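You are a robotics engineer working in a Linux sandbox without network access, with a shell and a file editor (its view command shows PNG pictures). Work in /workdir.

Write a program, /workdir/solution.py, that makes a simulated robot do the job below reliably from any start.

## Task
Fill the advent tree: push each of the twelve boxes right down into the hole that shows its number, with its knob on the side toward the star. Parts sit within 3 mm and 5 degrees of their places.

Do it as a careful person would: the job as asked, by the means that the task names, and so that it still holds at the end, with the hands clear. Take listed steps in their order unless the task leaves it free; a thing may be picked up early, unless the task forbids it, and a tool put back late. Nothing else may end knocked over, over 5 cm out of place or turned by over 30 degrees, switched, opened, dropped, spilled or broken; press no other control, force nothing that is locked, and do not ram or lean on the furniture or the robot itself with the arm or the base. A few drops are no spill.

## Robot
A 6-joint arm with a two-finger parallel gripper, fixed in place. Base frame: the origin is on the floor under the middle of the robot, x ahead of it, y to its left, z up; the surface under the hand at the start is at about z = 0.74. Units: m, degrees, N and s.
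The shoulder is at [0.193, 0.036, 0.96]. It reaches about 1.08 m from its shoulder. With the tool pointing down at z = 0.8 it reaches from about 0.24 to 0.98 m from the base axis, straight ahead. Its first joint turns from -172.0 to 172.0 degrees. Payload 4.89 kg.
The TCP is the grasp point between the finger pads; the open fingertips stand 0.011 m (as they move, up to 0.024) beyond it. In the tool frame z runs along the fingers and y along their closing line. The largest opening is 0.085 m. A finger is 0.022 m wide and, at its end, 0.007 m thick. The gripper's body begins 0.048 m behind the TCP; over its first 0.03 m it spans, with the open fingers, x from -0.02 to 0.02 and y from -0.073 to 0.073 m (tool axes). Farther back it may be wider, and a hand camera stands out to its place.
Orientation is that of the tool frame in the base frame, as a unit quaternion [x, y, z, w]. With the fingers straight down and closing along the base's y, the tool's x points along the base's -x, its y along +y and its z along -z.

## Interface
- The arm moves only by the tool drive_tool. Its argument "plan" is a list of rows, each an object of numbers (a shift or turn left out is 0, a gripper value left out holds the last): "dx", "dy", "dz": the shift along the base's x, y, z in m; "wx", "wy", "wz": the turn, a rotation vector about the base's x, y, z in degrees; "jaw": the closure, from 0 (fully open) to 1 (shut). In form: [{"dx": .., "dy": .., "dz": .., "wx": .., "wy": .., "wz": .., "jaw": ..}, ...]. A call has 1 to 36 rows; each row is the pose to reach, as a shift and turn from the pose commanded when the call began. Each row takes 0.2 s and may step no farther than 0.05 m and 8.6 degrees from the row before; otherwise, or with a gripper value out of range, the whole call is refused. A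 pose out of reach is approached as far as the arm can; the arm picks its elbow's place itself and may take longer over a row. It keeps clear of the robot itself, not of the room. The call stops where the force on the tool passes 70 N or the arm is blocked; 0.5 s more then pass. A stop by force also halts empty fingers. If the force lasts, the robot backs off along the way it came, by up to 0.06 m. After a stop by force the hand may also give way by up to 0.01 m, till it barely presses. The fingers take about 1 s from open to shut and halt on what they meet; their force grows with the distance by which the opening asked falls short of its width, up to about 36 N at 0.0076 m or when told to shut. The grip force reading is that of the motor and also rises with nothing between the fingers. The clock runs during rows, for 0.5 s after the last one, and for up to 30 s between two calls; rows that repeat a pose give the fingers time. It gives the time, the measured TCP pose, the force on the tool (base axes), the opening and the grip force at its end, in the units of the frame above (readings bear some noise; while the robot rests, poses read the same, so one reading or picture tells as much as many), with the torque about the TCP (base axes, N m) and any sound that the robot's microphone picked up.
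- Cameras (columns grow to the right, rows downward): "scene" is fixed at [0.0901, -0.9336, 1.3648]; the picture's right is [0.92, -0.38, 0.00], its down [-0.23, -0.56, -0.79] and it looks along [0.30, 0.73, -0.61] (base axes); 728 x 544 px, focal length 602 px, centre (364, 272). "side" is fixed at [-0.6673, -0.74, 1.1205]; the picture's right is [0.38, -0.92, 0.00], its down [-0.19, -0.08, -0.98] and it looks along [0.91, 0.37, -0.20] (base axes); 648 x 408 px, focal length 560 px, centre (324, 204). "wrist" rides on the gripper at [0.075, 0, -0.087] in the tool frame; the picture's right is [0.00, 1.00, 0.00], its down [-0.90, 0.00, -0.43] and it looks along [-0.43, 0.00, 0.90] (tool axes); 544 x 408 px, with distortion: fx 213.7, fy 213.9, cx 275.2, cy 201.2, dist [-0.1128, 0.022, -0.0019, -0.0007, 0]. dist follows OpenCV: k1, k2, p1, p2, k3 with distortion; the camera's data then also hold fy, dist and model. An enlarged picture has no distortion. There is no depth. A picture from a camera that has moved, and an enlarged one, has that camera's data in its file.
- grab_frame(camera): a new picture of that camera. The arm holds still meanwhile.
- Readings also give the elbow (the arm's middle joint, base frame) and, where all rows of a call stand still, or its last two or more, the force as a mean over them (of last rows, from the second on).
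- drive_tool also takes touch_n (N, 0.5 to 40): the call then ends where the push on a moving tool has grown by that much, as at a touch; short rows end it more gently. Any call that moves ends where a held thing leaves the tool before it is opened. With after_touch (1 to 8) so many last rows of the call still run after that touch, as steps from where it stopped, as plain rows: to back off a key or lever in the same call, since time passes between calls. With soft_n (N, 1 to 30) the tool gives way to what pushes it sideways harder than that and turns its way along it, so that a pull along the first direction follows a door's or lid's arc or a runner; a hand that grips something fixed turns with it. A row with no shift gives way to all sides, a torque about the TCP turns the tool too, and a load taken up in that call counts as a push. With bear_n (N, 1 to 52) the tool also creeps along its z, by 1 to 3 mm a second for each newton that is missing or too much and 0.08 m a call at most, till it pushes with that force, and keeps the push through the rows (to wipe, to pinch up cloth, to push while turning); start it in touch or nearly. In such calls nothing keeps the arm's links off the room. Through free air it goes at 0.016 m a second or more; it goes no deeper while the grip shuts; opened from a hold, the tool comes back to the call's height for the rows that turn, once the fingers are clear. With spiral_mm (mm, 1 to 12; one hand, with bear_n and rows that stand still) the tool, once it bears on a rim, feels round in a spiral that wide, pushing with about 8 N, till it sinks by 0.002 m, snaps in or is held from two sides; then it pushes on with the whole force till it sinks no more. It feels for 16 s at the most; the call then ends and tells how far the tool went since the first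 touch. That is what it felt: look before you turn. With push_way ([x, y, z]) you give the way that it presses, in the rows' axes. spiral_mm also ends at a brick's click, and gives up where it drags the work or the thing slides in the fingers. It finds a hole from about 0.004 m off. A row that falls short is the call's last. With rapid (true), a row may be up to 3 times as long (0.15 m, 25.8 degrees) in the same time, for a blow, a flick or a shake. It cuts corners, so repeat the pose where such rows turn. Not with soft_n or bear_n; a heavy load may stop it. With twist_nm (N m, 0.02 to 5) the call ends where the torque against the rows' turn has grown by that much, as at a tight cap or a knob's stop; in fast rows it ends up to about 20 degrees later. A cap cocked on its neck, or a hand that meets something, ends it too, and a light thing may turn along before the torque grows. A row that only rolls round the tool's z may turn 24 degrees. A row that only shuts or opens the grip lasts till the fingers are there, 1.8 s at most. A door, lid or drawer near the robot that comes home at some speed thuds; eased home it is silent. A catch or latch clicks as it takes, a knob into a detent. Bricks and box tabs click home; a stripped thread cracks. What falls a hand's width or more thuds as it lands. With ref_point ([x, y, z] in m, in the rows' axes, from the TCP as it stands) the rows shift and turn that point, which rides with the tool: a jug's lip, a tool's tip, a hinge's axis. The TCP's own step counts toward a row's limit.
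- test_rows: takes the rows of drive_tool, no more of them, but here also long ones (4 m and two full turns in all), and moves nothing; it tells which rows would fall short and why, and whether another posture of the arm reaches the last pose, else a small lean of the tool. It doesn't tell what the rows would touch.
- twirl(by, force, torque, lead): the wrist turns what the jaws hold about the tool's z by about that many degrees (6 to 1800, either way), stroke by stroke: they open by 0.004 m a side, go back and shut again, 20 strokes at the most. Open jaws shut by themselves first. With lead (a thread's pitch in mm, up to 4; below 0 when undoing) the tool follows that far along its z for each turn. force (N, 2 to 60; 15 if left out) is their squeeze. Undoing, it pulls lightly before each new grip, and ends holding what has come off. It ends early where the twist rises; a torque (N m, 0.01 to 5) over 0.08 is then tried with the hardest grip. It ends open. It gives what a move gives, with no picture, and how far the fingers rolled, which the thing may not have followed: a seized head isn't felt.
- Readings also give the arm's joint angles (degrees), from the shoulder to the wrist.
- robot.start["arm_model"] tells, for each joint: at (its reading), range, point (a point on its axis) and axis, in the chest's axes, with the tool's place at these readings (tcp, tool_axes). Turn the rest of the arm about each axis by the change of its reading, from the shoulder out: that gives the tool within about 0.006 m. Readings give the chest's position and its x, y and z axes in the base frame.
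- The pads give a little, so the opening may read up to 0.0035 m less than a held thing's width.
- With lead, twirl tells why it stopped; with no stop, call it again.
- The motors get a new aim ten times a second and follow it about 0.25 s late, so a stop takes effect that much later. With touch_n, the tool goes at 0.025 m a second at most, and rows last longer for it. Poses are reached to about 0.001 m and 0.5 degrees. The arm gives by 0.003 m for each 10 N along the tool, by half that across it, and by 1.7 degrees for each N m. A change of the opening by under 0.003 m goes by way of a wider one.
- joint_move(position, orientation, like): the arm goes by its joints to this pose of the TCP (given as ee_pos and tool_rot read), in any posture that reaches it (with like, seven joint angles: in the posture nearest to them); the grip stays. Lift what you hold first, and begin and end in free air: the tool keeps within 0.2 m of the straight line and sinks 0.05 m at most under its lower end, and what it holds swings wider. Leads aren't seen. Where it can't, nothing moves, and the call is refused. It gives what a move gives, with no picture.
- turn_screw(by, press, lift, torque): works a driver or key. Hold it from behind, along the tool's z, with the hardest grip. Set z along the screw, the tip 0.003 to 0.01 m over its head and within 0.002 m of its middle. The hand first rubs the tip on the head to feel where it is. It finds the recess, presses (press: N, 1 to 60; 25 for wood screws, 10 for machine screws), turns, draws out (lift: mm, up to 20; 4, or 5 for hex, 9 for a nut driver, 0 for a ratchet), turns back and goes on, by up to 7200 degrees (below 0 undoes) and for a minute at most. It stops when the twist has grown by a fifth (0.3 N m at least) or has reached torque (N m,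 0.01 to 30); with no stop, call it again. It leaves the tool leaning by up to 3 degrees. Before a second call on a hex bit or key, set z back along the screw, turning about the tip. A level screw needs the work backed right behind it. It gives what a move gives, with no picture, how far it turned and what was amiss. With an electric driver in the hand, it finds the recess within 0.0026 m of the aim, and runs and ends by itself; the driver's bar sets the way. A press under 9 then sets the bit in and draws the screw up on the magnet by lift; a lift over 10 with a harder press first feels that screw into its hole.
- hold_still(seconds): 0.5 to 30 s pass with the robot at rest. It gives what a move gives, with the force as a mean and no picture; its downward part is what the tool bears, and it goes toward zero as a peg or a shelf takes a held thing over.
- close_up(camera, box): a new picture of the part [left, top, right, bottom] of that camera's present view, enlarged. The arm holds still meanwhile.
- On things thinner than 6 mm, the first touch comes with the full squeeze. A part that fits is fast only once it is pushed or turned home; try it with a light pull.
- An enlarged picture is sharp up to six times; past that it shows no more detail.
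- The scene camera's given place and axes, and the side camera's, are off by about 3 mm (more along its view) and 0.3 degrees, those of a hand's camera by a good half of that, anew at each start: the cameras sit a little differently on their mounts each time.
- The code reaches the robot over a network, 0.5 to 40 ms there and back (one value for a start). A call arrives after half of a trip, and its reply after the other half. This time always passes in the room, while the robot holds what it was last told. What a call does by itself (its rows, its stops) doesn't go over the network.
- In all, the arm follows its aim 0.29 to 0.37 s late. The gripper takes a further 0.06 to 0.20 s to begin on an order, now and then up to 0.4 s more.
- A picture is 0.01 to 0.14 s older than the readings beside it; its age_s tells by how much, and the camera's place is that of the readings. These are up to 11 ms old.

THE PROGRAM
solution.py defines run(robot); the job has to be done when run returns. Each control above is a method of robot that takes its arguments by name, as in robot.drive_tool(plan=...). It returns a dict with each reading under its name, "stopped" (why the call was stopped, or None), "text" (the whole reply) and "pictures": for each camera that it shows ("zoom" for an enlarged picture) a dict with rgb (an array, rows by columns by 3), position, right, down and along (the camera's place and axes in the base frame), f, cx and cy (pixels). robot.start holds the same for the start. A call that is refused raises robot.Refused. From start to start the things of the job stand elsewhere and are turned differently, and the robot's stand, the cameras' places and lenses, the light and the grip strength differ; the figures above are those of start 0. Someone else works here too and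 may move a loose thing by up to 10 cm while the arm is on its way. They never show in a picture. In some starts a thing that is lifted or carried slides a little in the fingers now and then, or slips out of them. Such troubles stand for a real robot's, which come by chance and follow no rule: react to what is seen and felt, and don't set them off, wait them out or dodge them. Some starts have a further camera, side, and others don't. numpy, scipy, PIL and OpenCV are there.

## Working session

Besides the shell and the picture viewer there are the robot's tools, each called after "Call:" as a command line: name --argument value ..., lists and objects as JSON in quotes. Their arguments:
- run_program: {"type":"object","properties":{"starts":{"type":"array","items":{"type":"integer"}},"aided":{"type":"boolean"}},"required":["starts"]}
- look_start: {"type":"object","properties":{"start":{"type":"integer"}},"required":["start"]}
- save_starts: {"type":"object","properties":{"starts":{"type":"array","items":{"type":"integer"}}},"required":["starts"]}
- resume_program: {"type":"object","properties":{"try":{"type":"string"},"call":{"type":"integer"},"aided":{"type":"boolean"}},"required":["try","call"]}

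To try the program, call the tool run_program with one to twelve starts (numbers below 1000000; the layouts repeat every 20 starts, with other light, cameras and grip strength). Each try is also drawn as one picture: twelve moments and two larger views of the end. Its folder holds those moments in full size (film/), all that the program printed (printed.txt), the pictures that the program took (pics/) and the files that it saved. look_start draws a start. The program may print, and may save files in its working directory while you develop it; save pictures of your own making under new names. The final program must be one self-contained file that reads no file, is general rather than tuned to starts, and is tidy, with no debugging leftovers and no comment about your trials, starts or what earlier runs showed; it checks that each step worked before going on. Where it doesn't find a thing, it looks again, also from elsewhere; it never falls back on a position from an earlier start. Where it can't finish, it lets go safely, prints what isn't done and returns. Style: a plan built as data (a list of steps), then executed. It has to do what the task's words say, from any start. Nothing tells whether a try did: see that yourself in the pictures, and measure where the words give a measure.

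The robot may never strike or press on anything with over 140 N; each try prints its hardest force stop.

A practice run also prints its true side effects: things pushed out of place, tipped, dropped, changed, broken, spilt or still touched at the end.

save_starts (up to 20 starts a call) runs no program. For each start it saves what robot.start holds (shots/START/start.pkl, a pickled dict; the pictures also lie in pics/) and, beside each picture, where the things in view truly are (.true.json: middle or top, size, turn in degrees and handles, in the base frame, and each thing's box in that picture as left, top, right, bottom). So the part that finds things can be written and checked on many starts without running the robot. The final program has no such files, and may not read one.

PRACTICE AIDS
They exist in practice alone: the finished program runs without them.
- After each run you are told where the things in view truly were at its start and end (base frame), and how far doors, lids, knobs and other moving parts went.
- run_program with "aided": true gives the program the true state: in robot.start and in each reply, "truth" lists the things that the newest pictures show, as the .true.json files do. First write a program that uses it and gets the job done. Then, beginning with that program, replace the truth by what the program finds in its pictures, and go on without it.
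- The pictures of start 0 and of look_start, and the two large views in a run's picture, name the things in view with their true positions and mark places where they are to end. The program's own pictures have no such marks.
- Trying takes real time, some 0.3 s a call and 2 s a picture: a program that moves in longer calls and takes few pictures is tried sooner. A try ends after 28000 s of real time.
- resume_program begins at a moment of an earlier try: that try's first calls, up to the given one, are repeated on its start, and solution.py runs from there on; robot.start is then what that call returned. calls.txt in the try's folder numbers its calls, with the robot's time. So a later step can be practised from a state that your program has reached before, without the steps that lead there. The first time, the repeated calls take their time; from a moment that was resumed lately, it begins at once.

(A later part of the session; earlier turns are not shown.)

Call:
run_program --starts '[20,22,24,28,41,43,45,46]' --aided true

```text
start 20: the program ran to its end; ended at 1738 s after 865 calls; force stops 0; side effects: none; picture: runs/012_start20/film.png
truly, at the start (base frame, m): day one box middle [0.497, -0.51, 0.77], turned -60.0 degrees; day two box middle [0.684, 0.012, 0.77], turned 102.0 degrees; day three box middle [0.282, -0.51, 0.77], turned -154.0 degrees; day four box middle [0.578, -0.05, 0.77], turned 51.0 degrees; day five box middle [0.841, -0.184, 0.77], turned -56.0 degrees; day six box middle [0.435, -0.424, 0.77], turned 147.0 degrees; day seven box middle [0.72, -0.176, 0.77], turned 104.0 degrees; day eight box middle [0.341, -0.605, 0.77], turned -18.0 degrees; day nine box middle [0.759, -0.098, 0.77], turned -1.0 degrees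; day ten box middle [0.281, -0.327, 0.77], turned 152.0 degrees; day eleven box middle [0.794, -0.285, 0.77], turned 151.0 degrees; day twelve box middle [0.388, -0.37, 0.77], turned -113.0 degrees
truly, at the end (base frame, m): day one box middle [0.583, -0.364, 0.776], turned -135.0 degrees; day two box middle [0.57, -0.317, 0.776], turned -135.0 degrees; day three box middle [0.536, -0.352, 0.776], turned -135.0 degrees; day four box middle [0.557, -0.269, 0.776], turned -135.0 degrees; day five box middle [0.522, -0.304, 0.776], turned -135.0 degrees; day six box middle [0.486, -0.34, 0.776], turned -135.0 degrees; day seven box middle [0.541, -0.225, 0.776], turned -135.0 degrees; day eight box middle [0.505, -0.26, 0.776], turned -135.0 degrees; day nine box middle [0.478, -0.288, 0.776], turned -134.0 degrees; day ten box middle [0.443, -0.323, 0.776], turned -135.0 degrees; day eleven box middle [0.479, -0.226, 0.776], turned -134.0 degrees; day twelve box middle [0.443, -0.261, 0.776], turned -135.0 degrees; advent tree middle [0.535, -0.316, 0.765], turned -135.0 degrees; advent project board middle [0.53, -0.311, 0.744], turned -135.0 degrees
582. -364.  783.] l2 h-135 s0.95 2:[ 569. -317.  783.] l0 h-135 s0.98 4:[ 556. -268.  783.] l0 h-135 s0.97
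   #781 saw 4:[ 557. -268.  782.] l0 h-135 s0.88
   #783 saw 4:[ 557. -268.  782.] l1 h-135 s0.97
   #788 saw 4:[ 556. -269.  782.] l1 h-135 s0.95 7:[ 553. -219.  798.] l4 h-136 s0.82
#788 shape q 0.95
TRUTH 12 [([0.635, -0.248, 0.765], 149)]
#788 studied 12 [ 627. -244.  787.] True l149 [ 634. -247.  763.] s0.00
#789 free grip on the fallen box 38 best -32.722 chosen -32.722 [ 637. -248.  782.] z [-0.41  0.25 -0.88] x [-0.72  0.5   0.48] (0.044,)
#794 took 0.044 0.044 phi 120
#795 free spot for the box 299 best 0.011 chosen 0.011 [ 749. -233.  781.] z [ 0.5   0.29 -0.82] x [-0.71 -0.41 -0.57] ()
   #799 t=1624.3 stopped in row 6: TOUCH  F [0.2, -0.1, 0.6] gap 0.044 [0.7489, -0.2338, 0.7788]
#801 set down
#814 shape q 1.04
TRUTH 12 [([0.762, -0.226, 0.768], 90)]
#814 studied 12 [ 757. -228.  787.] True l88 [ 762. -225.  768.] s0.00
#815 free grip on the fallen box 326 best 28.423 chosen 28.423 [ 762. -225.  780.] z [-0.4  -0.26 -0.88] x [ 0.76  0.44 -0.47] (0.044,)
#820 took 0.044 0.0438 phi 60
#821 free spot for the box 300 best 0.011 chosen 0.010 [ 679. -171.  781.] z [ 0.5   0.29 -0.82] x [0.71 0.41 0.57] ()
   #825 t=1694.5 stopped in row 5: TOUCH  F [0.1, -0.9, -0.2] gap 0.0438 [0.6793, -0.1706, 0.7816]
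#827 set down
   #829 saw 12:[ 678. -170.  776.] l0 h120 s0.97
#836 picked 12 t 1712.2 real 2200 q6 121.1 gap 0.0112 hand [ 0.64 -0.71  0.85  0.23  0.27 -0.3 ]
   #840 rel [-0.62 -0.34 55.13 -0.26 -0.26 -0.25] hand [-0.51 -1.15  0.83  0.13  0.29 -0.26] s0.98 tree [ 522.4 -303.1] -134.94 sup 0.99
   #843 rel [-0.21 -0.84 29.    0.15  0.1   0.21] hand [-0.35 -1.35  0.78  0.09  0.2  -0.19] s0.98 tree [ 522.3 -303.2] -134.92 sup 0.94
   #846 rel [-0.79  1.07 29.79  0.15  0.09  0.2 ] hand [-0.44 -1.43  0.48  0.09  0.2  -0.19] s0.98 tree [ 522.4 -303. ] -134.90 sup 0.94
   #849 rel [ 0.44 -0.39 29.75  0.16  0.08 -0.27] hand [-0.18 -1.27  0.38  0.1   0.19 -0.19] s0.98 tree [ 522.4 -303.3] -134.94 sup 0.94
   #850 t=1725.7 stopped in row 10: TOUCH  F [0.2, 0.0, 0.5] gap 0.0112 [0.4509, -0.2682, 0.8077]
   #852 rel [ 0.31 -0.18 -0.08 -0.14 -0.04 -0.41] hand [-0.33 -1.1   0.63  0.13  0.22 -0.21] s0.98 tree [ 522.2 -303.5] -134.72 sup 0.99
#864 seated [1, 2, 3, 4, 5, 6, 7, 8, 9, 10, 11, 12]
#864 seated [1, 2, 3, 4, 5, 6, 7, 8, 9, 10, 11, 12]
#864 seated [1, 2, 3, 4, 5, 6, 7, 8, 9, 10, 11, 12]
Done: all twelve boxes sit right down in their holes.
real 2229 s

start 22: the program ran to its end; ended at 1297 s after 738 calls; force stops 0; side effects: none; picture: runs/012_start22/film.png
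truly, at the start (base frame, m): day one box middle [0.516, -0.581, 0.77], turned 15.0 degrees; day two box middle [0.658, -0.097, 0.77], turned 2.0 degrees; day three box middle [0.351, -0.674, 0.77], turned 47.0 degrees; day four box middle [0.641, -0.248, 0.77], turned -154.0 degrees; day five box middle [0.82, -0.345, 0.77], turned -38.0 degrees; day six box middle [0.445, -0.623, 0.77], turned -71.0 degrees; day seven box middle [0.699, -0.279, 0.77], turned 56.0 degrees; day eight box middle [0.495, -0.711, 0.77], turned 126.0 degrees; day nine box middle [0.747, -0.191, 0.77], turned -98.0 degrees; day ten box middle [0.261, -0.621, 0.77], turned 65.0 degrees; day eleven box middle [0.787, -0.417, 0.77], turned 21.0 degrees; day twelve box middle [0.315, -0.46, 0.77], turned 58.0 degrees; advent tree middle [0.571, -0.423, 0.765], turned -135.0 degrees; advent project board middle [0.566, -0.417, 0.744], turned -135.0 degrees
truly, at the end (base frame, m): day one box middle [0.619, -0.471, 0.776], turned -135.0 degrees; day two box middle [0.606, -0.423, 0.776], turned -135.0 degrees; day three box middle [0.572, -0.458, 0.776], turned -135.0 degrees; day four box middle [0.593, -0.375, 0.776], turned -135.0 degrees; day five box middle [0.559, -0.41, 0.776], turned -135.0 degrees; day six box middle [0.523, -0.445, 0.776], turned -135.0 degrees; day seven box middle [0.577, -0.331, 0.776], turned -135.0 degrees; day eight box middle [0.542, -0.367, 0.776], turned -135.0 degrees; day nine box middle [0.514, -0.394, 0.776], turned -135.0 degrees; day ten box middle [0.479, -0.429, 0.776], turned -135.0 degrees; day eleven box middle [0.515, -0.332, 0.776], turned -135.0 degrees; day twelve box middle [0.48, -0.367, 0.776], turned -135.0 degrees; advent tree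 middle [0.571, -0.422, 0.765], turned -135.0 degrees; advent project board middle [0.566, -0.417, 0.744], turned -135.0 degrees
] -134.75 sup 0.93
   #646 t=1128.7 stopped in row 10: TOUCH  F [0.1, -0.3, 0.5] gap 0.0113 [0.5211, -0.3388, 0.8091]
   #648 rel [-0.03  0.26  0.03 -0.13  0.06 -0.01] hand [-0.32  0.23 -0.4  -0.35 -0.67  1.43] s0.97 tree [ 558.9 -409.5] -134.72 sup 0.89
#657 picked 12 t 1142.3 real 1507 q6 135.3 gap 0.0112 hand [ 0.62  0.69  0.45 -0.44  0.86 -0.25]
put box 12 into its hole: INDUCED DROP
   #667 saw 1:[ 619. -471.  783.] l2 h-135 s0.97 2:[ 605. -422.  783.] l1 h-134 s0.96 3:[ 572. -457.  783.] l1 h-135 s0.96
   #669 saw 4:[ 593. -375.  782.] l0 h-135 s0.81
   #671 saw 2:[ 606. -422.  782.] l1 h-135 s0.94 5:[ 559. -409.  783.] l2 h-135 s0.96 6:[ 524. -445.  783.] l1 h-135 s0.97 4:[ 593. -374.  783.] l1 h-134 s0.90 8:[ 542. -366.  781.] l2 h-135 s0.97 10:[ 479. -428.  783.] l0 h-135 s0.96 11:[ 515. -332.  782.] l0 h-135 s0.98 7:[ 576. -330.  782.] l0 h-135 s0.93
   #673 saw 6:[ 523. -444.  783.] l0 h-135 s0.87 10:[ 478. -428.  783.] l0 h-135 s0.96
#690 shape q 0.99
TRUTH 12 [([0.765, -0.517, 0.759], 90)]
#690 studied 12 [ 765. -509.  787.] True l91 [ 766. -516.  758.] s0.00
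#691 free grip on the fallen box 234 best 27.400 chosen 27.400 [ 765. -516.  771.] z [ 0.35  0.38 -0.86] x [0.54 0.66 0.52] (0.044,)
#695 took 0.044 0.0446 phi 60
#696 free spot for the box 294 best 0.012 chosen 0.012 [ 449. -615.  781.] z [-0.29 -0.5  -0.82] x [ 0.41  0.71 -0.57] ()
   #700 t=1256.8 stopped in row 6: TOUCH  F [-0.2, -1.0, 1.0] gap 0.0446 [0.4494, -0.6159, 0.779]
#702 set down
   #704 saw 12:[ 449. -617.  777.] l0 h149 s0.95
#712 picked 12 t 1275.0 real 1642 q6 52.2 gap 0.0112 hand [ 0.28  0.5   0.57 -0.49 -0.5  -0.07]
   #716 rel [-1.06  0.46 54.07 -0.34  0.47 -0.25] hand [-0.39  0.78  0.08 -0.5  -0.34 -0.01] s0.96 tree [ 558.8 -409.1] -134.67 sup 0.89
   #719 rel [ 0.11  1.1  29.85  0.5  -0.19  0.25] hand [-0.51  0.88  0.28 -0.45 -0.32 -0.09] s0.96 tree [ 558.7 -409. ] -134.76 sup 0.81
   #722 rel [ 0.44 -0.31 30.03 -0.28 -0.02 -0.27] hand [-0.38  1.28  0.37 -0.52 -0.36 -0.08] s0.97 tree [ 558.9 -409.2] -134.73 sup 0.82
   #723 t=1285.3 stopped in row 10: TOUCH  F [0.6, -0.4, 0.8] gap 0.0112 [0.4859, -0.3731, 0.8086]
   #725 rel [ 0.41  0.23 -0.01 -0.3   0.04 -0.27] hand [-0.61  0.92  0.31 -0.54 -0.29 -0.07] s0.96 tree [ 558.9 -409.2] -134.72 sup 0.94
#737 seated [1, 2, 3, 4, 5, 6, 7, 8, 9, 10, 11, 12]
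#737 seated [1, 2, 3, 4, 5, 6, 7, 8, 9, 10, 11, 12]
#737 seated [1, 2, 3, 4, 5, 6, 7, 8, 9, 10, 11, 12]
Done: all twelve boxes sit right down in their holes.
real 1672 s

start 24: the program ran to its end; ended at 2004 s after 1001 calls; force stops 0; side effects: none; picture: runs/012_start24/film.png
truly, at the start (base frame, m): day one box middle [0.425, -0.552, 0.77], turned 141.0 degrees; day two box middle [0.629, -0.04, 0.77], turned 164.0 degrees; day three box middle [0.25, -0.547, 0.77], turned -152.0 degrees; day four box middle [0.472, -0.146, 0.77], turned 60.0 degrees; day five box middle [0.742, -0.254, 0.77], turned 43.0 degrees; day six box middle [0.358, -0.42, 0.77], turned 25.0 degrees; day seven box middle [0.648, -0.233, 0.77], turned -25.0 degrees; day eight box middle [0.318, -0.622, 0.77], turned 88.0 degrees; day nine box middle [0.672, -0.15, 0.77], turned 129.0 degrees; day ten box middle [0.237, -0.45, 0.77], turned 41.0 degrees; day eleven box middle [0.679, -0.315, 0.77], turned -139.0 degrees; day twelve box middle [0.214, -0.36, 0.765], turned -131.0 degrees; advent tree middle [0.5, -0.352, 0.765], turned -135.0 degrees; advent project board middle [0.495, -0.347, 0.744], turned -135.0 degrees
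truly, at the end (base frame, m): day one box middle [0.548, -0.402, 0.776], turned -135.0 degrees; day two box middle [0.535, -0.355, 0.776], turned -135.0 degrees; day three box middle [0.5, -0.39, 0.776], turned -135.0 degrees; day four box middle [0.522, -0.307, 0.776], turned -135.0 degrees; day five box middle [0.487, -0.341, 0.776], turned -135.0 degrees; day six box middle [0.451, -0.377, 0.776], turned -135.0 degrees; day seven box middle [0.506, -0.263, 0.776], turned -135.0 degrees; day eight box middle [0.47, -0.298, 0.776], turned -135.0 degrees; day nine box middle [0.443, -0.325, 0.776], turned -135.0 degrees; day ten box middle [0.408, -0.361, 0.776], turned -135.0 degrees; day eleven box middle [0.444, -0.264, 0.776], turned -135.0 degrees; day twelve box middle [0.409, -0.299, 0.776], turned -135.0 degrees; advent tree middle [0.499, -0.354, 0.765], turned -135.0 degrees; advent project board middle [0.495, -0.347, 0.744], turned -135.0 degrees
 [-0.71 -0.41 -0.57] ()
   #922 t=1856.5 stopped in row 6: TOUCH  F [0.5, -0.7, 1.4] gap 0.0442 [0.7012, -0.2042, 0.7803]
#924 set down
#937 shape q 0.93
TRUTH 12 [([0.716, -0.196, 0.768], 90)]
#937 studied 12 [ 711. -200.  787.] True l89 [ 715. -195.  768.] s0.00
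#938 free grip on the fallen box 334 best 27.961 chosen 27.961 [ 715. -194.  780.] z [-0.41 -0.27 -0.87] x [ 0.76  0.43 -0.49] (0.044,)
#943 took 0.044 0.0443 phi 60
#944 free spot for the box 300 best 0.009 chosen 0.009 [ 601. -205.  783.] z [ 0.29  0.5  -0.82] x [0.41 0.71 0.57] ()
   #948 t=1949.2 stopped in row 6: TOUCH  F [-0.2, 0.2, 1.3] gap 0.0443 [0.6017, -0.2048, 0.7816]
#950 set down
   #952 saw 12:[ 600. -204.  777.] l0 h150 s0.98 7:[ 517. -254.  815.] l1 h-135 s0.82
#959 picked 12 t 1972.2 real 2622 q6 85.3 gap 0.0112 hand [ 1.05  1.01 -0.55  0.07  0.73  0.05]
   #963 rel [ 2.63 -0.17 51.82  0.27 -0.13 -0.19] hand [ 0.39  0.06 -0.26  0.05  0.66  0.11] s0.97 tree [ 486.5 -341.7] -134.99 sup 0.96
   #966 rel [-0.77  0.97 30.2  -0.24  0.01  0.27] hand [ 0.11  0.1  -0.39  0.    0.61  0.06] s0.97 tree [ 486.5 -341.7] -134.99 sup 0.90
   #969 rel [ 0.75 -0.44 30.25 -0.15  0.03 -0.21] hand [ 0.52  0.07 -0.13  0.09  0.64  0.12] s0.97 tree [ 486.4 -341.7] -134.96 sup 0.93
   #972 rel [-0.05 -0.07 30.19  0.31 -0.12  0.28] hand [ 0.29  0.05 -0.49  0.    0.62  0.11] s0.97 tree [ 486.5 -341.6] -134.98 sup 0.99
   #973 t=1983.3 stopped in row 4: TOUCH  F [-0.7, -1.1, -0.1] gap 0.0112 [0.4158, -0.3039, 0.8333]
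   #975 rel [-0.43  0.02 23.79  0.25 -0.24  0.27] hand [ 0.4  -0.14 -0.52 -0.    0.65  0.1 ] s0.97 tree [ 486.3 -341.5] -134.99 sup 0.97
   #979 rel [ 0.27  0.4  54.46 -0.2  -0.   -0.19] hand [ 0.47  0.03 -0.54  0.03  0.59  0.1 ] s0.97 tree [ 486.4 -341.8] -135.00 sup 0.91
   #982 rel [ 0.37  1.36 30.43  0.15 -0.12  0.29] hand [ 0.46 -0.02 -0.62 -0.01  0.57  0.07] s0.97 tree [ 486.5 -341.6] -134.99 sup 0.97
   #985 rel [ 0.1   0.18 30.47 -0.3  -0.   -0.19] hand [ 0.35  0.06 -0.44 -0.06  0.61  0.1 ] s0.97 tree [ 486.4 -341.6] -135.00 sup 0.99
   #986 t=1991.7 stopped in row 11: TOUCH  F [0.5, 0.2, 0.5] gap 0.0112 [0.4151, -0.3048, 0.8091]
   #988 rel [ 0.39 -0.14 -0.13 -0.24 -0.02 -0.19] hand [ 0.49  0.02 -0.38 -0.    0.59  0.11] s0.97 tree [ 486.3 -341.8] -134.99 sup 0.97
#1000 seated [1, 2, 3, 4, 5, 6, 7, 8, 9, 10, 11, 12]
#1000 seated [1, 2, 3, 4, 5, 6, 7, 8, 9, 10, 11, 12]
#1000 seated [1, 2, 3, 4, 5, 6, 7, 8, 9, 10, 11, 12]
Done: all twelve boxes sit right down in their holes.
real 2673 s

start 28: the program ran to its end; ended at 1761 s after 876 calls; force stops 0; side effects: none; picture: runs/012_start28/film.png
truly, at the start (base frame, m): day one box middle [0.544, -0.528, 0.77], turned 116.0 degrees; day two box middle [0.786, -0.075, 0.77], turned 113.0 degrees; day three box middle [0.432, -0.549, 0.77], turned -141.0 degrees; day four box middle [0.612, -0.066, 0.77], turned -64.0 degrees; day five box middle [0.853, -0.244, 0.77], turned -89.0 degrees; day six box middle [0.455, -0.48, 0.77], turned -101.0 degrees; day seven box middle [0.686, -0.226, 0.77], turned -45.0 degrees; day eight box middle [0.485, -0.639, 0.77], turned 1.0 degrees; day nine box middle [0.764, -0.195, 0.77], turned 97.0 degrees; day ten box middle [0.247, -0.472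, 0.77], turned -16.0 degrees; day eleven box middle [0.762, -0.331, 0.77], turned -68.0 degrees; day twelve box middle [0.321, -0.404, 0.77], turned -53.0 degrees; advent tree middle [0.571, -0.352, 0.765], turned -135.0 degrees
truly, at the end (base frame, m): day one box middle [0.619, -0.399, 0.776], turned -135.0 degrees; day two box middle [0.607, -0.352, 0.776], turned -135.0 degrees; day three box middle [0.572, -0.387, 0.776], turned -135.0 degrees; day four box middle [0.594, -0.304, 0.776], turned -135.0 degrees; day five box middle [0.559, -0.338, 0.776], turned -135.0 degrees; day six box middle [0.523, -0.374, 0.776], turned -135.0 degrees; day seven box middle [0.577, -0.26, 0.776], turned -135.0 degrees; day eight box middle [0.542, -0.295, 0.776], turned -135.0 degrees; day nine box middle [0.515, -0.322, 0.776], turned -135.0 degrees; day ten box middle [0.479, -0.357, 0.776], turned -135.0 degrees; day eleven box middle [0.516, -0.261, 0.776], turned -135.0 degrees; day twelve box middle [0.481, -0.295, 0.776], turned -135.0 degrees; advent tree middle [0.571, -0.351, 0.765], turned -135.0 degrees; advent project board middle [0.566, -0.346, 0.744], turned -135.0 degrees
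038,)
#790 took 0.038 0.0381 phi 60
#791 free spot for the box 295 best 0.012 chosen 0.012 [ 515. -575.  785.] z [-0.   -0.57 -0.82] x [-0.    0.82 -0.57] ()
   #795 t=1659.0 stopped in row 6: TOUCH  F [-0.3, 0.3, 0.8] gap 0.0382 [0.5148, -0.5752, 0.7835]
#797 set down
   #799 saw 11:[ 515. -576.  778.] l0 h90 s0.98
#806 picked 11 t 1676.7 real 2229 q6 117.3 gap 0.0111 hand [ 0.1   0.64  0.79 -0.03 -0.42  0.34]
   #810 rel [-1.42  1.38 56.83 -0.01  0.3   0.08] hand [-0.67  1.41  0.43  0.03 -0.43  0.18] s0.96 tree [ 559.1 -338.4] -134.93 sup 0.99
   #813 rel [ 1.2  -0.58 30.04 -0.   -0.18  0.05] hand [-0.24  1.22  0.64 -0.03 -0.45  0.3 ] s0.98 tree [ 559.1 -338.6] -134.92 sup 0.87
   #816 rel [ 0.19  0.42 29.91 -0.05 -0.16  0.05] hand [-0.4   1.31  0.62 -0.07 -0.43  0.3 ] s0.98 tree [ 559.2 -338.6] -134.93 sup 0.84
   #817 t=1688.5 stopped in row 10: TOUCH  F [-0.3, 0.3, 0.7] gap 0.0111 [0.5216, -0.2668, 0.8088]
   #819 rel [-0.5   0.3  -0.02 -0.06 -0.05  0.08] hand [-0.49  1.03  0.79 -0.09 -0.33  0.29] s0.97 tree [ 559.  -338.6] -134.96 sup 0.99
#828 picked 12 t 1701.5 real 2252 q6 -108.9 gap 0.0112 hand [-0.1  -0.38  0.52  0.15  0.39  0.27]
put box 12 into its hole: INDUCED DROP
   #839 saw 2:[ 607. -351.  784.] l1 h-135 s0.98 4:[ 594. -303.  784.] l0 h-135 s0.95 5:[ 558. -338.  784.] l0 h-135 s0.98 6:[ 523. -374.  784.] l0 h-135 s0.98 12:[ 606. -404.  818.] l26 h176 s0.97
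#847 picked 12 t 1737.1 real 2284 q6 55.1 gap 0.0119 hand [-0.11 -0.28  0.15 -0.43 -0.25  0.04]
   #851 rel [ 0.29 -1.05 53.88 -0.19  0.01 -0.03] hand [-0.75  0.35  0.13 -0.47 -0.22 -0.02] s0.97 tree [ 559.3 -338.3] -134.91 sup 0.97
   #854 rel [ 0.41  0.77 29.78  0.18 -0.04 -0.1 ] hand [-0.82  0.15  0.14 -0.51 -0.2   0.07] s0.97 tree [ 559.3 -338.1] -134.86 sup 0.84
   #857 rel [ 0.41  0.81 29.91  0.19 -0.05 -0.04] hand [-0.83  0.14  0.15 -0.5  -0.2   0.06] s0.97 tree [ 559.2 -338.3] -134.92 sup 0.86
   #860 rel [-0.78 -0.08 29.9  -0.28 -0.01 -0.07] hand [-0.49  0.44 -0.07 -0.46 -0.19  0.06] s0.98 tree [ 559.2 -338.3] -134.89 sup 0.75
   #861 t=1748.8 stopped in row 10: TOUCH  F [-0.2, -0.3, 1.2] gap 0.0119 [0.4872, -0.3014, 0.8096]
   #863 rel [-0.4  -0.28 -0.08 -0.21  0.06 -0.04] hand [-0.37  0.33  0.08 -0.4  -0.14  0.08] s0.97 tree [ 559.2 -338.5] -134.91 sup 0.92
#875 seated [1, 2, 3, 4, 5, 6, 7, 8, 9, 10, 11, 12]
#875 seated [1, 2, 3, 4, 5, 6, 7, 8, 9, 10, 11, 12]
#875 seated [1, 2, 3, 4, 5, 6, 7, 8, 9, 10, 11, 12]
Done: all twelve boxes sit right down in their holes.
real 2314 s

start 41: the program ran to its end; ended at 1427 s after 724 calls; force stops 0; side effects: none; picture: runs/012_start41/film.png
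truly, at the start (base frame, m): day one box middle [0.455, -0.6, 0.77], turned 5.0 degrees; day two box middle [0.648, -0.023, 0.77], turned -125.0 degrees; day three box middle [0.297, -0.545, 0.77], turned -43.0 degrees; day four box middle [0.659, -0.14, 0.77], turned 77.0 degrees; day five box middle [0.829, -0.201, 0.77], turned -90.0 degrees; day six box middle [0.402, -0.489, 0.77], turned 114.0 degrees; day seven box middle [0.677, -0.25, 0.77], turned -13.0 degrees; day eight box middle [0.366, -0.676, 0.77], turned 139.0 degrees; day nine box middle [0.776, -0.13, 0.77], turned -121.0 degrees; day ten box middle [0.165, -0.419, 0.767], turned -117.0 degrees; day eleven box middle [0.743, -0.354, 0.767], turned -46.0 degrees; day twelve box middle [0.283, -0.373, 0.77], turned 95.0 degrees; advent tree middle [0.5, -0.352, 0.765], turned -135.0 degrees; advent project board middle [0.495, -0.347, 0.744], turned -135.0 degrees
truly, at the end (base frame, m): day one box middle [0.547, -0.399, 0.776], turned -135.0 degrees; day two box middle [0.533, -0.351, 0.776], turned -134.0 degrees; day three box middle [0.499, -0.385, 0.776], turned -135.0 degrees; day four box middle [0.521, -0.303, 0.776], turned -135.0 degrees; day five box middle [0.486, -0.338, 0.776], turned -135.0 degrees; day six box middle [0.451, -0.373, 0.776], turned -135.0 degrees; day seven box middle [0.504, -0.258, 0.776], turned -134.0 degrees; day eight box middle [0.47, -0.294, 0.776], turned -135.0 degrees; day nine box middle [0.442, -0.321, 0.776], turned -135.0 degrees; day ten box middle [0.407, -0.357, 0.776], turned -135.0 degrees; day eleven box middle [0.442, -0.261, 0.776], turned -135.0 degrees; day twelve box middle [0.408, -0.295, 0.776], turned -135.0 degrees; advent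 tree middle [0.498, -0.35, 0.765], turned -135.0 degrees; advent project board middle [0.495, -0.347, 0.744], turned -135.0 degrees
 0.11  1.29  0.38 -0.23  0.88 -0.2 ] s0.97 tree [ 486.6 -338.5] -134.92 sup 1.00
   #645 t=1261.5 stopped in row 11: TOUCH  F [0.4, 0.0, -0.1] gap 0.0113 [0.4486, -0.2664, 0.8085]
   #647 rel [ 0.37  0.28  0.   -0.42  0.    0.03] hand [ 0.12  1.41  0.86 -1.12  1.09 -0.18] s0.98 tree [ 486.4 -338.9] -134.88 sup 0.86
#655 picked 12 t 1273.3 real 1823 q6 89.8 gap 0.0115 hand [-0.7   0.24  0.23  0.05 -1.3   0.15]
put box 12 into its hole: INDUCED DROP
   #665 saw 1:[ 547. -399.  783.] l0 h-135 s0.98 2:[ 534. -351.  783.] l0 h-134 s0.98 6:[ 451. -373.  783.] l0 h-135 s0.97 4:[ 521. -303.  784.] l0 h-135 s0.95 5:[ 486. -338.  783.] l0 h-135 s0.97 3:[ 499. -388.  797.] l25 h-135 s0.74
   #667 saw 1:[ 547. -399.  784.] l0 h-135 s0.98
   #671 saw 1:[ 547. -399.  783.] l1 h-135 s0.96 3:[ 499. -385.  783.] l0 h-135 s0.96
   #674 saw 12:[ 513. -472.  768.] l90 h-30 s0.75
   #676 saw 1:[ 547. -400.  783.] l0 h-135 s0.93 3:[ 499. -386.  783.] l0 h-135 s0.97
#676 shape q 0.84
TRUTH 12 [([0.512, -0.464, 0.768], 90)]
#676 studied 12 [ 512. -458.  787.] True l90 [ 512. -465.  768.] s0.75
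#677 free grip on the fallen box 220 best 27.284 chosen 27.284 [ 512. -465.  781.] z [-0.07  0.5  -0.87] x [-0.12  0.86  0.5 ] (0.044,)
#682 took 0.044 0.0441 phi 60
#683 free spot for the box 299 best 0.011 chosen 0.011 [ 316. -506.  782.] z [-0.5  -0.29 -0.82] x [ 0.71  0.42 -0.57] ()
   #687 t=1384.8 stopped in row 6: TOUCH  F [0.1, -0.6, -0.1] gap 0.0441 [0.3171, -0.5051, 0.782]
#689 set down
   #691 saw 12:[ 317. -506.  778.] l0 h120 s0.98
#698 picked 12 t 1404.1 real 1970 q6 72.0 gap 0.0116 hand [-0.95  0.38  0.9  -0.4  -0.88 -0.18]
   #702 rel [ 1.87 -0.26 55.91  0.93  1.16 -3.65] hand [-0.44  0.68  1.52  0.88 -0.11 -3.7 ] s0.98 tree [ 486.6 -338.7] -134.83 sup 0.99
   #705 rel [-0.86  0.4  29.55 -0.13 -0.11 -0.1 ] hand [-0.3   0.65  1.51  0.79  0.04 -3.62] s0.98 tree [ 486.4 -338.6] -134.85 sup 0.96
   #708 rel [-0.16 -0.32 30.75 -0.1  -0.11 -0.1 ] hand [-0.41  0.59  1.73  0.82  0.04 -3.62] s0.98 tree [ 486.6 -338.6] -134.85 sup 0.95
   #709 t=1415.2 stopped in row 10: TOUCH  F [0.3, 0.5, 1.3] gap 0.0111 [0.4156, -0.3019, 0.8074]
   #711 rel [-0.38  0.33  0.02 -0.69  0.03 -0.17] hand [-0.29  0.52  1.75  0.13  0.17 -3.69] s0.98 tree [ 486.5 -338.8] -134.84 sup 0.94
#723 seated [1, 2, 3, 4, 5, 6, 7, 8, 9, 10, 11, 12]
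#723 seated [1, 2, 3, 4, 5, 6, 7, 8, 9, 10, 11, 12]
#723 seated [1, 2, 3, 4, 5, 6, 7, 8, 9, 10, 11, 12]
Done: all twelve boxes sit right down in their holes.
real 1998 s

start 43: the program ran to its end; ended at 1372 s after 770 calls; force stops 0; side effects: none; picture: runs/012_start43/film.png
truly, at the start (base frame, m): day one box middle [0.448, -0.588, 0.77], turned -133.0 degrees; day two box middle [0.663, -0.081, 0.77], turned -114.0 degrees; day three box middle [0.33, -0.528, 0.77], turned -131.0 degrees; day four box middle [0.478, -0.175, 0.766], turned 154.0 degrees; day five box middle [0.825, -0.199, 0.77], turned 150.0 degrees; day six box middle [0.419, -0.467, 0.77], turned -92.0 degrees; day seven box middle [0.613, -0.247, 0.77], turned -134.0 degrees; day eight box middle [0.413, -0.704, 0.77], turned -164.0 degrees; day nine box middle [0.682, -0.187, 0.77], turned -2.0 degrees; day ten box middle [0.188, -0.47, 0.768], turned 166.0 degrees; day eleven box middle [0.713, -0.362, 0.77], turned 43.0 degrees; day twelve box middle [0.304, -0.38, 0.77], turned -141.0 degrees; advent tree middle [0.536, -0.387, 0.765], turned -135.0 degrees; advent project board middle [0.53, -0.382, 0.744], turned -135.0 degrees
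truly, at the end (base frame, m): day one box middle [0.584, -0.436, 0.776], turned -135.0 degrees; day two box middle [0.571, -0.388, 0.776], turned -135.0 degrees; day three box middle [0.536, -0.422, 0.776], turned -135.0 degrees; day four box middle [0.558, -0.34, 0.776], turned -135.0 degrees; day five box middle [0.523, -0.375, 0.776], turned -135.0 degrees; day six box middle [0.488, -0.409, 0.776], turned -135.0 degrees; day seven box middle [0.542, -0.296, 0.776], turned -135.0 degrees; day eight box middle [0.507, -0.331, 0.776], turned -135.0 degrees; day nine box middle [0.479, -0.358, 0.776], turned -135.0 degrees; day ten box middle [0.443, -0.393, 0.776], turned -135.0 degrees; day eleven box middle [0.48, -0.296, 0.776], turned -135.0 degrees; day twelve box middle [0.445, -0.331, 0.776], turned -135.0 degrees; advent tree middle [0.535, -0.387, 0.765], turned -135.0 degrees; advent project board middle [0.53, -0.382, 0.744], turned -135.0 degrees
]
   #690 rel [ 2.29  0.16 55.06 -0.3  -0.1  -0.3 ] hand [ 0.18 -0.64  1.42  0.02  0.9  -0.87] s0.98 tree [ 523.1 -375.7] -135.25 sup 0.90
   #693 rel [-1.3  -0.46 30.71  0.15 -0.15 -0.02] hand [ 0.59 -0.16  1.27  0.12  0.82 -0.83] s0.97 tree [ 523.1 -376. ] -135.22 sup 0.99
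   #696 rel [ 0.1  -0.38 30.6   0.12 -0.15 -0.01] hand [ 0.51 -0.16  1.13  0.09  0.82 -0.83] s0.98 tree [ 523. -376.] -135.23 sup 0.98
   #697 t=1242.6 stopped in row 11: TOUCH  F [0.2, -0.2, 1.1] gap 0.0112 [0.4877, -0.3031, 0.8074]
   #699 rel [-0.44 -0.24 -0.07 -0.02 -0.09  0.02] hand [ 0.47 -0.25  1.44 -0.06  0.88 -0.84] s0.98 tree [ 523.1 -375.7] -135.28 sup 0.95
#708 picked 12 t 1253.6 real 1627 q6 -23.2 gap 0.0113 hand [ 0.33  0.86  0.85 -0.03  1.36 -0.25]
put box 12 into its hole: INDUCED DROP
   #718 saw 1:[ 584. -436.  783.] l0 h-135 s0.98 2:[ 571. -388.  783.] l0 h-135 s0.96 3:[ 537. -424.  793.] l39 h-136 s0.70
   #720 saw 1:[ 584. -436.  783.] l0 h-135 s0.98 3:[ 535. -423.  783.] l0 h-135 s0.94
   #724 saw 1:[ 584. -436.  783.] l0 h-135 s0.95 12:[ 542. -502.  771.] l90 h-146 s0.98 3:[ 535. -422.  783.] l0 h-135 s0.96
TRUTH 12 [([0.548, -0.498, 0.771], 90)]
#724 studied 12 [ 554. -495.  787.] True l90 [ 548. -498.  771.] s0.98
#725 free grip on the fallen box 326 best 14.179 chosen 14.179 [ 543. -502.  794.] z [ 0.41  0.28 -0.87] x [0.72 0.49 0.5 ] (0.038,)
#730 took 0.038 0.038 phi 60
#731 free spot for the box 300 best 0.013 chosen 0.013 [ 371. -534.  794.] z [-0.5  -0.29 -0.82] x [ 0.71  0.41 -0.57] ()
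   #735 t=1333.0 stopped in row 6: TOUCH  F [-0.6, 0.5, 0.5] gap 0.038 [0.37, -0.5352, 0.7935]
#737 set down
   #739 saw 12:[ 364. -539.  777.] l1 h-150 s0.98
#747 picked 12 t 1351.2 real 1728 q6 -13.0 gap 0.0111 hand [ 0.33  0.36  0.29 -0.01  0.55 -0.19]
   #751 rel [-0.34 -0.93 53.91  0.13  0.27 -0.17] hand [ 0.66  0.22  0.26 -0.07  0.45 -0.01] s0.97 tree [ 523.3 -375.7] -135.27 sup 0.92
   #754 rel [ 0.05 -0.61 30.1   0.46 -0.08 -0.21] hand [ 0.59  0.14  0.07 -0.03  0.47 -0.03] s0.98 tree [ 523.2 -375.6] -135.25 sup 0.97
   #755 t=1359.6 stopped in row 11: TOUCH  F [0.5, 0.4, 0.3] gap 0.0111 [0.4521, -0.3378, 0.8088]
   #757 rel [ 0.37 -0.28 -0.05 -0.06 -0.27 -0.21] hand [ 0.48  0.11  0.04 -0.32  0.64 -0.03] s0.98 tree [ 523.4 -375.5] -135.21 sup 0.96
#769 seated [1, 2, 3, 4, 5, 6, 7, 8, 9, 10, 11, 12]
#769 seated [1, 2, 3, 4, 5, 6, 7, 8, 9, 10, 11, 12]
#769 seated [1, 2, 3, 4, 5, 6, 7, 8, 9, 10, 11, 12]
Done: all twelve boxes sit right down in their holes.
real 1751 s

start 45: the program ran to its end; ended at 1971 s after 911 calls; force stops 0; side effects: none; picture: runs/012_start45/film.png
truly, at the start (base frame, m): day one box middle [0.481, -0.431, 0.77], turned 49.0 degrees; day two box middle [0.641, 0.091, 0.77], turned 165.0 degrees; day three box middle [0.308, -0.453, 0.77], turned 132.0 degrees; day four box middle [0.479, -0.055, 0.77], turned -58.0 degrees; day five box middle [0.817, -0.029, 0.77], turned 98.0 degrees; day six box middle [0.397, -0.323, 0.77], turned -51.0 degrees; day seven box middle [0.589, -0.091, 0.77], turned 126.0 degrees; day eight box middle [0.486, -0.515, 0.77], turned -170.0 degrees; day nine box middle [0.708, -0.046, 0.77], turned -177.0 degrees; day ten box middle [0.262, -0.368, 0.77], turned -132.0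 degrees; day eleven box middle [0.66, -0.153, 0.77], turned 70.0 degrees; day twelve box middle [0.296, -0.299, 0.77], turned -81.0 degrees; blue t-shirt middle [0.459, -0.755, 0.778]; grey shirt tray middle [0.453, -0.757, 0.765], turned -135.0 degrees
truly, at the end (base frame, m): day one box middle [0.585, -0.293, 0.776], turned -135.0 degrees; day two box middle [0.571, -0.246, 0.776], turned -135.0 degrees; day three box middle [0.537, -0.28, 0.776], turned -135.0 degrees; day four box middle [0.559, -0.197, 0.776], turned -135.0 degrees; day five box middle [0.524, -0.233, 0.776], turned -135.0 degrees; day six box middle [0.489, -0.268, 0.776], turned -135.0 degrees; day seven box middle [0.542, -0.154, 0.776], turned -135.0 degrees; day eight box middle [0.507, -0.189, 0.776], turned -134.0 degrees; day nine box middle [0.48, -0.216, 0.776], turned -135.0 degrees; day ten box middle [0.445, -0.252, 0.776], turned -135.0 degrees; day eleven box middle [0.48, -0.155, 0.776], turned -135.0 degrees; day twelve box middle [0.446, -0.19, 0.776], turned -135.0 degrees; advent tree middle [0.536, -0.245, 0.765], turned -135.0 degrees; advent project board middle [0.53, -0.24, 0.744], turned -135.0 degrees
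ts hole: INDUCED DROP
   #823 saw 1:[ 584. -292.  786.] l3 h-135 s0.97 2:[ 570. -245.  783.] l0 h-135 s0.98 5:[ 523. -233.  783.] l0 h-135 s0.98 6:[ 488. -268.  783.] l0 h-135 s0.97 4:[ 558. -197.  783.] l1 h-135 s0.97 8:[ 506. -188.  783.] l0 h-135 s0.98 7:[ 541. -153.  783.] l0 h-135 s0.98 9:[ 479. -216.  783.] l0 h-135 s0.97
   #825 saw 2:[ 570. -245.  783.] l0 h-135 s0.95
   #834 saw 4:[ 557. -198.  782.] l1 h-135 s0.97
#834 shape q 0.98
TRUTH 12 [([0.674, -0.196, 0.765], 149)]
#834 studied 12 [ 664. -193.  787.] True l147 [ 673. -195.  764.] s0.00
#835 free grip on the fallen box 60 best -31.253 chosen -31.253 [ 671. -197.  783.] z [ 0.43  0.17 -0.89] x [0.84 0.3  0.46] (0.044,)
#840 took 0.044 0.0441 phi 120
#841 free spot for the box 296 best 0.011 chosen 0.011 [ 336. -345.  781.] z [-0.57 -0.   -0.82] x [ 0.82 -0.   -0.57] ()
   #845 t=1838.7 stopped in row 5: TOUCH  F [-0.2, -0.8, 1.2] gap 0.0441 [0.3354, -0.3451, 0.7805]
#847 set down
#861 shape q 0.91
TRUTH 12 [([0.32, -0.345, 0.768], 90)]
#861 studied 12 [ 326. -341.  787.] True l90 [ 319. -345.  768.] s0.00
#862 free grip on the fallen box 320 best 27.882 chosen 27.882 [ 319. -345.  781.] z [ 0.5   0.01 -0.87] x [ 0.87 -0.    0.5 ] (0.044,)
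#867 took 0.044 0.0439 phi 60
#868 free spot for the box 298 best 0.012 chosen 0.012 [ 482. -465.  782.] z [ 0.   -0.57 -0.82] x [ 0.    0.82 -0.57] ()
   #872 t=1926.6 stopped in row 6: TOUCH  F [0.0, -0.6, 0.8] gap 0.0439 [0.4838, -0.4648, 0.7824]
#874 set down
   #876 saw 12:[ 482. -465.  777.] l1 h0 s0.98
#884 picked 12 t 1946.4 real 2506 q6 -149.8 gap 0.0116 hand [-0.54  0.71  0.83  0.33 -0.95  0.57]
   #889 rel [ 1.86 -0.09 55.35 -0.27  0.09  0.19] hand [ 0.52 -0.78  0.47  0.27 -0.93  0.61] s0.97 tree [ 523.2 -232.7] -134.87 sup 0.97
   #892 rel [-1.3  -1.09 29.99  0.15  0.23 -0.29] hand [ 0.36 -0.31  0.52  0.32 -0.81  0.64] s0.97 tree [ 523.4 -232.7] -134.87 sup 1.00
   #895 rel [-0.5   0.07 29.92  0.14  0.22  0.2 ] hand [ 0.24 -0.39  0.42  0.31 -0.82  0.63] s0.97 tree [ 523.4 -232.6] -134.85 sup 0.97
   #896 t=1959.6 stopped in row 10: TOUCH  F [0.3, -0.8, 1.0] gap 0.0116 [0.452, -0.1973, 0.8082]
   #898 rel [ 0.38  0.21 -0.12 -0.02  0.12  0.17] hand [ 0.22 -0.65  0.46  0.15 -0.91  0.62] s0.98 tree [ 523.3 -232.7] -134.84 sup 0.89
#910 seated [1, 2, 3, 4, 5, 6, 7, 8, 9, 10, 11, 12]
#910 seated [1, 2, 3, 4, 5, 6, 7, 8, 9, 10, 11, 12]
#910 seated [1, 2, 3, 4, 5, 6, 7, 8, 9, 10, 11, 12]
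Done: all twelve boxes sit right down in their holes.
real 2540 s

start 46: the program ran to its end; ended at 1755 s after 832 calls; force stops 0; side effects: none; picture: runs/012_start46/film.png
truly, at the start (base frame, m): day one box middle [0.802, -0.014, 0.77], turned 18.0 degrees; day two box middle [0.486, 0.494, 0.77], turned -90.0 degrees; day three box middle [0.608, -0.13, 0.77], turned -146.0 degrees; day four box middle [0.5, 0.353, 0.77], turned -86.0 degrees; day five box middle [0.732, 0.405, 0.77], turned -112.0 degrees; day six box middle [0.667, -0.039, 0.77], turned -129.0 degrees; day seven box middle [0.598, 0.364, 0.77], turned -82.0 degrees; day eight box middle [0.708, -0.161, 0.77], turned -114.0 degrees; day nine box middle [0.597, 0.499, 0.77], turned -28.0 degrees; day ten box middle [0.508, -0.141, 0.77], turned 116.0 degrees; day eleven box middle [0.726, 0.322, 0.77], turned -82.0 degrees; day twelve box middle [0.536, -0.041, 0.77], turned -116.0 degrees; advent tree middle [0.652, 0.155, 0.765], turned -90.0 degrees; advent project board middle [0.645, 0.155, 0.744], turned -90.0 degrees
truly, at the end (base frame, m): day one box middle [0.721, 0.155, 0.776], turned -90.0 degrees; day two box middle [0.678, 0.18, 0.776], turned -90.0 degrees; day three box middle [0.678, 0.131, 0.776], turned -90.0 degrees; day four box middle [0.636, 0.205, 0.776], turned -90.0 degrees; day five box middle [0.635, 0.155, 0.776], turned -90.0 degrees; day six box middle [0.635, 0.105, 0.776], turned -90.0 degrees; day seven box middle [0.593, 0.224, 0.776], turned -90.0 degrees; day eight box middle [0.592, 0.174, 0.776], turned -90.0 degrees; day nine box middle [0.592, 0.136, 0.776], turned -90.0 degrees; day ten box middle [0.592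, 0.086, 0.776], turned -90.0 degrees; day eleven box middle [0.549, 0.179, 0.776], turned -90.0 degrees; day twelve box middle [0.549, 0.131, 0.776], turned -90.0 degrees; advent tree middle [0.653, 0.155, 0.765], turned -90.0 degrees; advent project board middle [0.645, 0.155, 0.744], turned -90.0 degrees
 #745 saw 1:[721. 154. 785.] l1 h-90 s0.98 2:[678. 179. 784.] l0 h-90 s0.97 6:[635. 104. 784.] l0 h-90 s0.98 4:[635. 204. 784.] l0 h-90 s0.93
   #747 saw 1:[721. 154. 784.] l1 h-90 s0.96 2:[678. 178. 784.] l0 h-90 s0.97
   #749 saw 2:[682. 177. 776.] l4 h-89 s0.89
   #756 saw 2:[678. 178. 784.] l1 h-90 s0.93 4:[635. 204. 784.] l0 h-90 s0.82
#756 shape q 1.04
TRUTH 12 [([0.719, 0.259, 0.765], 149)]
#756 studied 12 [710. 257. 788.] True l148 [718. 258. 766.] s0.00
#757 free grip on the fallen box 54 best -32.241 chosen -32.241 [721. 258. 784.] z [-0.46 -0.03 -0.89] x [-0.88 -0.09  0.46] (0.044,)
#761 took 0.044 0.0438 phi 120
#762 free spot for the box 291 best 0.011 chosen 0.011 [704. -64. 782.] z [-0.   -0.57 -0.82] x [ 0.    0.82 -0.57] ()
   #766 t=1637.3 stopped in row 6: TOUCH  F [1.1, -0.1, 0.9] gap 0.0438 [0.7043, -0.064, 0.78]
#768 set down
#781 shape q 1.11
TRUTH 12 [([0.704, -0.082, 0.768], 90)]
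#781 studied 12 [701. -77. 788.] True l91 [704. -83. 769.] s0.00
#782 free grip on the fallen box 324 best 27.520 chosen 27.520 [704. -83. 781.] z [-0.    0.51 -0.86] x [0.   0.86 0.51] (0.044,)
#787 took 0.044 0.044 phi 60
#788 free spot for the box 294 best 0.012 chosen 0.012 [705. -65. 782.] z [-0.   -0.57 -0.82] x [ 0.    0.82 -0.57] ()
   #792 t=1712.1 stopped in row 6: TOUCH  F [0.1, 0.2, 1.5] gap 0.044 [0.7054, -0.0651, 0.781]
#794 set down
   #796 saw 12:[705. -67. 778.] l0 h0 s0.97
#803 picked 12 t 1730.2 real 2179 q6 -107.2 gap 0.0119 hand [-0.38  0.08  0.32 -0.07  0.14 -0.04]
   #807 rel [ 0.86  0.09 54.19 -0.07 -0.24  0.15] hand [ 0.66  0.57  0.42 -0.2   0.11 -0.07] s0.97 tree [635.1 154.7] -89.87 sup 0.99
   #810 rel [ 1.05  0.15 30.33 -0.12 -0.24  0.2 ] hand [ 0.78  0.43  0.4  -0.24  0.11 -0.05] s0.97 tree [634.9 154.6] -89.90 sup 0.99
   #813 rel [-0.63  0.64 30.19  0.09  0.44 -0.31] hand [ 0.3   0.42 -0.03 -0.26  0.11  0.01] s0.97 tree [635.  154.8] -89.91 sup 0.90
   #816 rel [ 0.19 -0.27 29.25 -0.1  -0.24  0.21] hand [ 0.79  0.65  0.1  -0.23  0.11 -0.04] s0.97 tree [635.1 154.5] -89.91 sup 1.00
   #817 t=1743.0 stopped in row 10: TOUCH  F [0.1, 0.0, 1.7] gap 0.0119 [0.558, 0.1306, 0.8095]
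   #819 rel [ 0.29  0.03 -0.06 -0.16  0.03  0.18] hand [ 0.68  0.53  0.2  -0.29  0.39 -0.06] s0.97 tree [635.  154.7] -89.90 sup 0.97
#831 seated [1, 2, 3, 4, 5, 6, 7, 8, 9, 10, 11, 12]
#831 seated [1, 2, 3, 4, 5, 6, 7, 8, 9, 10, 11, 12]
#831 seated [1, 2, 3, 4, 5, 6, 7, 8, 9, 10, 11, 12]
Done: all twelve boxes sit right down in their holes.
real 2207 s
```

```bash
cd /workdir; ls; ls dev; ls runs | tail -20; wc -l dev/p*.py; cat dev/mk.py
```

```text
dev
m1.png
m2.png
pics
runs
shots
solution.py
start0
a1.py
a2.py
a3.py
a4.py
a5.py
a6.py
a7.py
base.py
base2.py
bobs.pkl
bobs2.pkl
geo.py
glyphs.pkl
glyphs.txt
lg.py
mk.py
mont.py
p1_model.py
p2_vision.py
p2b_shape.py
p3_arm.py
p4_job.py
sol.py
t1.py
t10.py
t11.py
t12.py
t13.py
t14.py
t15.py
t16.py
t17.py
t18.py
t19.py
t2.py
t20.py
t21.py
t22.py
t23.py
t24.py
t25.py
t25m.py
t26.py
t3.py
t4.py
t5.py
t6.py
t7.py
t8.py
t9.py
tobs.pkl
trace.py
v1
x1.py
x2.py
x3.py
010_start22
010_start25
010_start26
010_start28
011_start20
011_start21
011_start22
011_start23
011_start24
011_start27
011_start28
011_start29
012_start20
012_start22
012_start24
012_start28
012_start41
012_start43
012_start45
012_start46
  291 dev/p1_model.py
  312 dev/p2_vision.py
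  175 dev/p2b_shape.py
  112 dev/p3_arm.py
  498 dev/p4_job.py
 1388 total
import sys,glob
parts=sorted(glob.glob('/workdir/dev/p[0-9]*_*.py'))
src=''.join(open(p).read() for p in parts).replace('@@GLYPHS@@',open('/workdir/dev/glyphs.txt').read())
open('/workdir/dev/sol.py','w').write(src)
if len(sys.argv)>1:
    extra=''.join(open('/workdir/dev/'+a).read() for a in sys.argv[1:] if a!='clean')
    open('/workdir/solution.py','w').write(src+extra)
```

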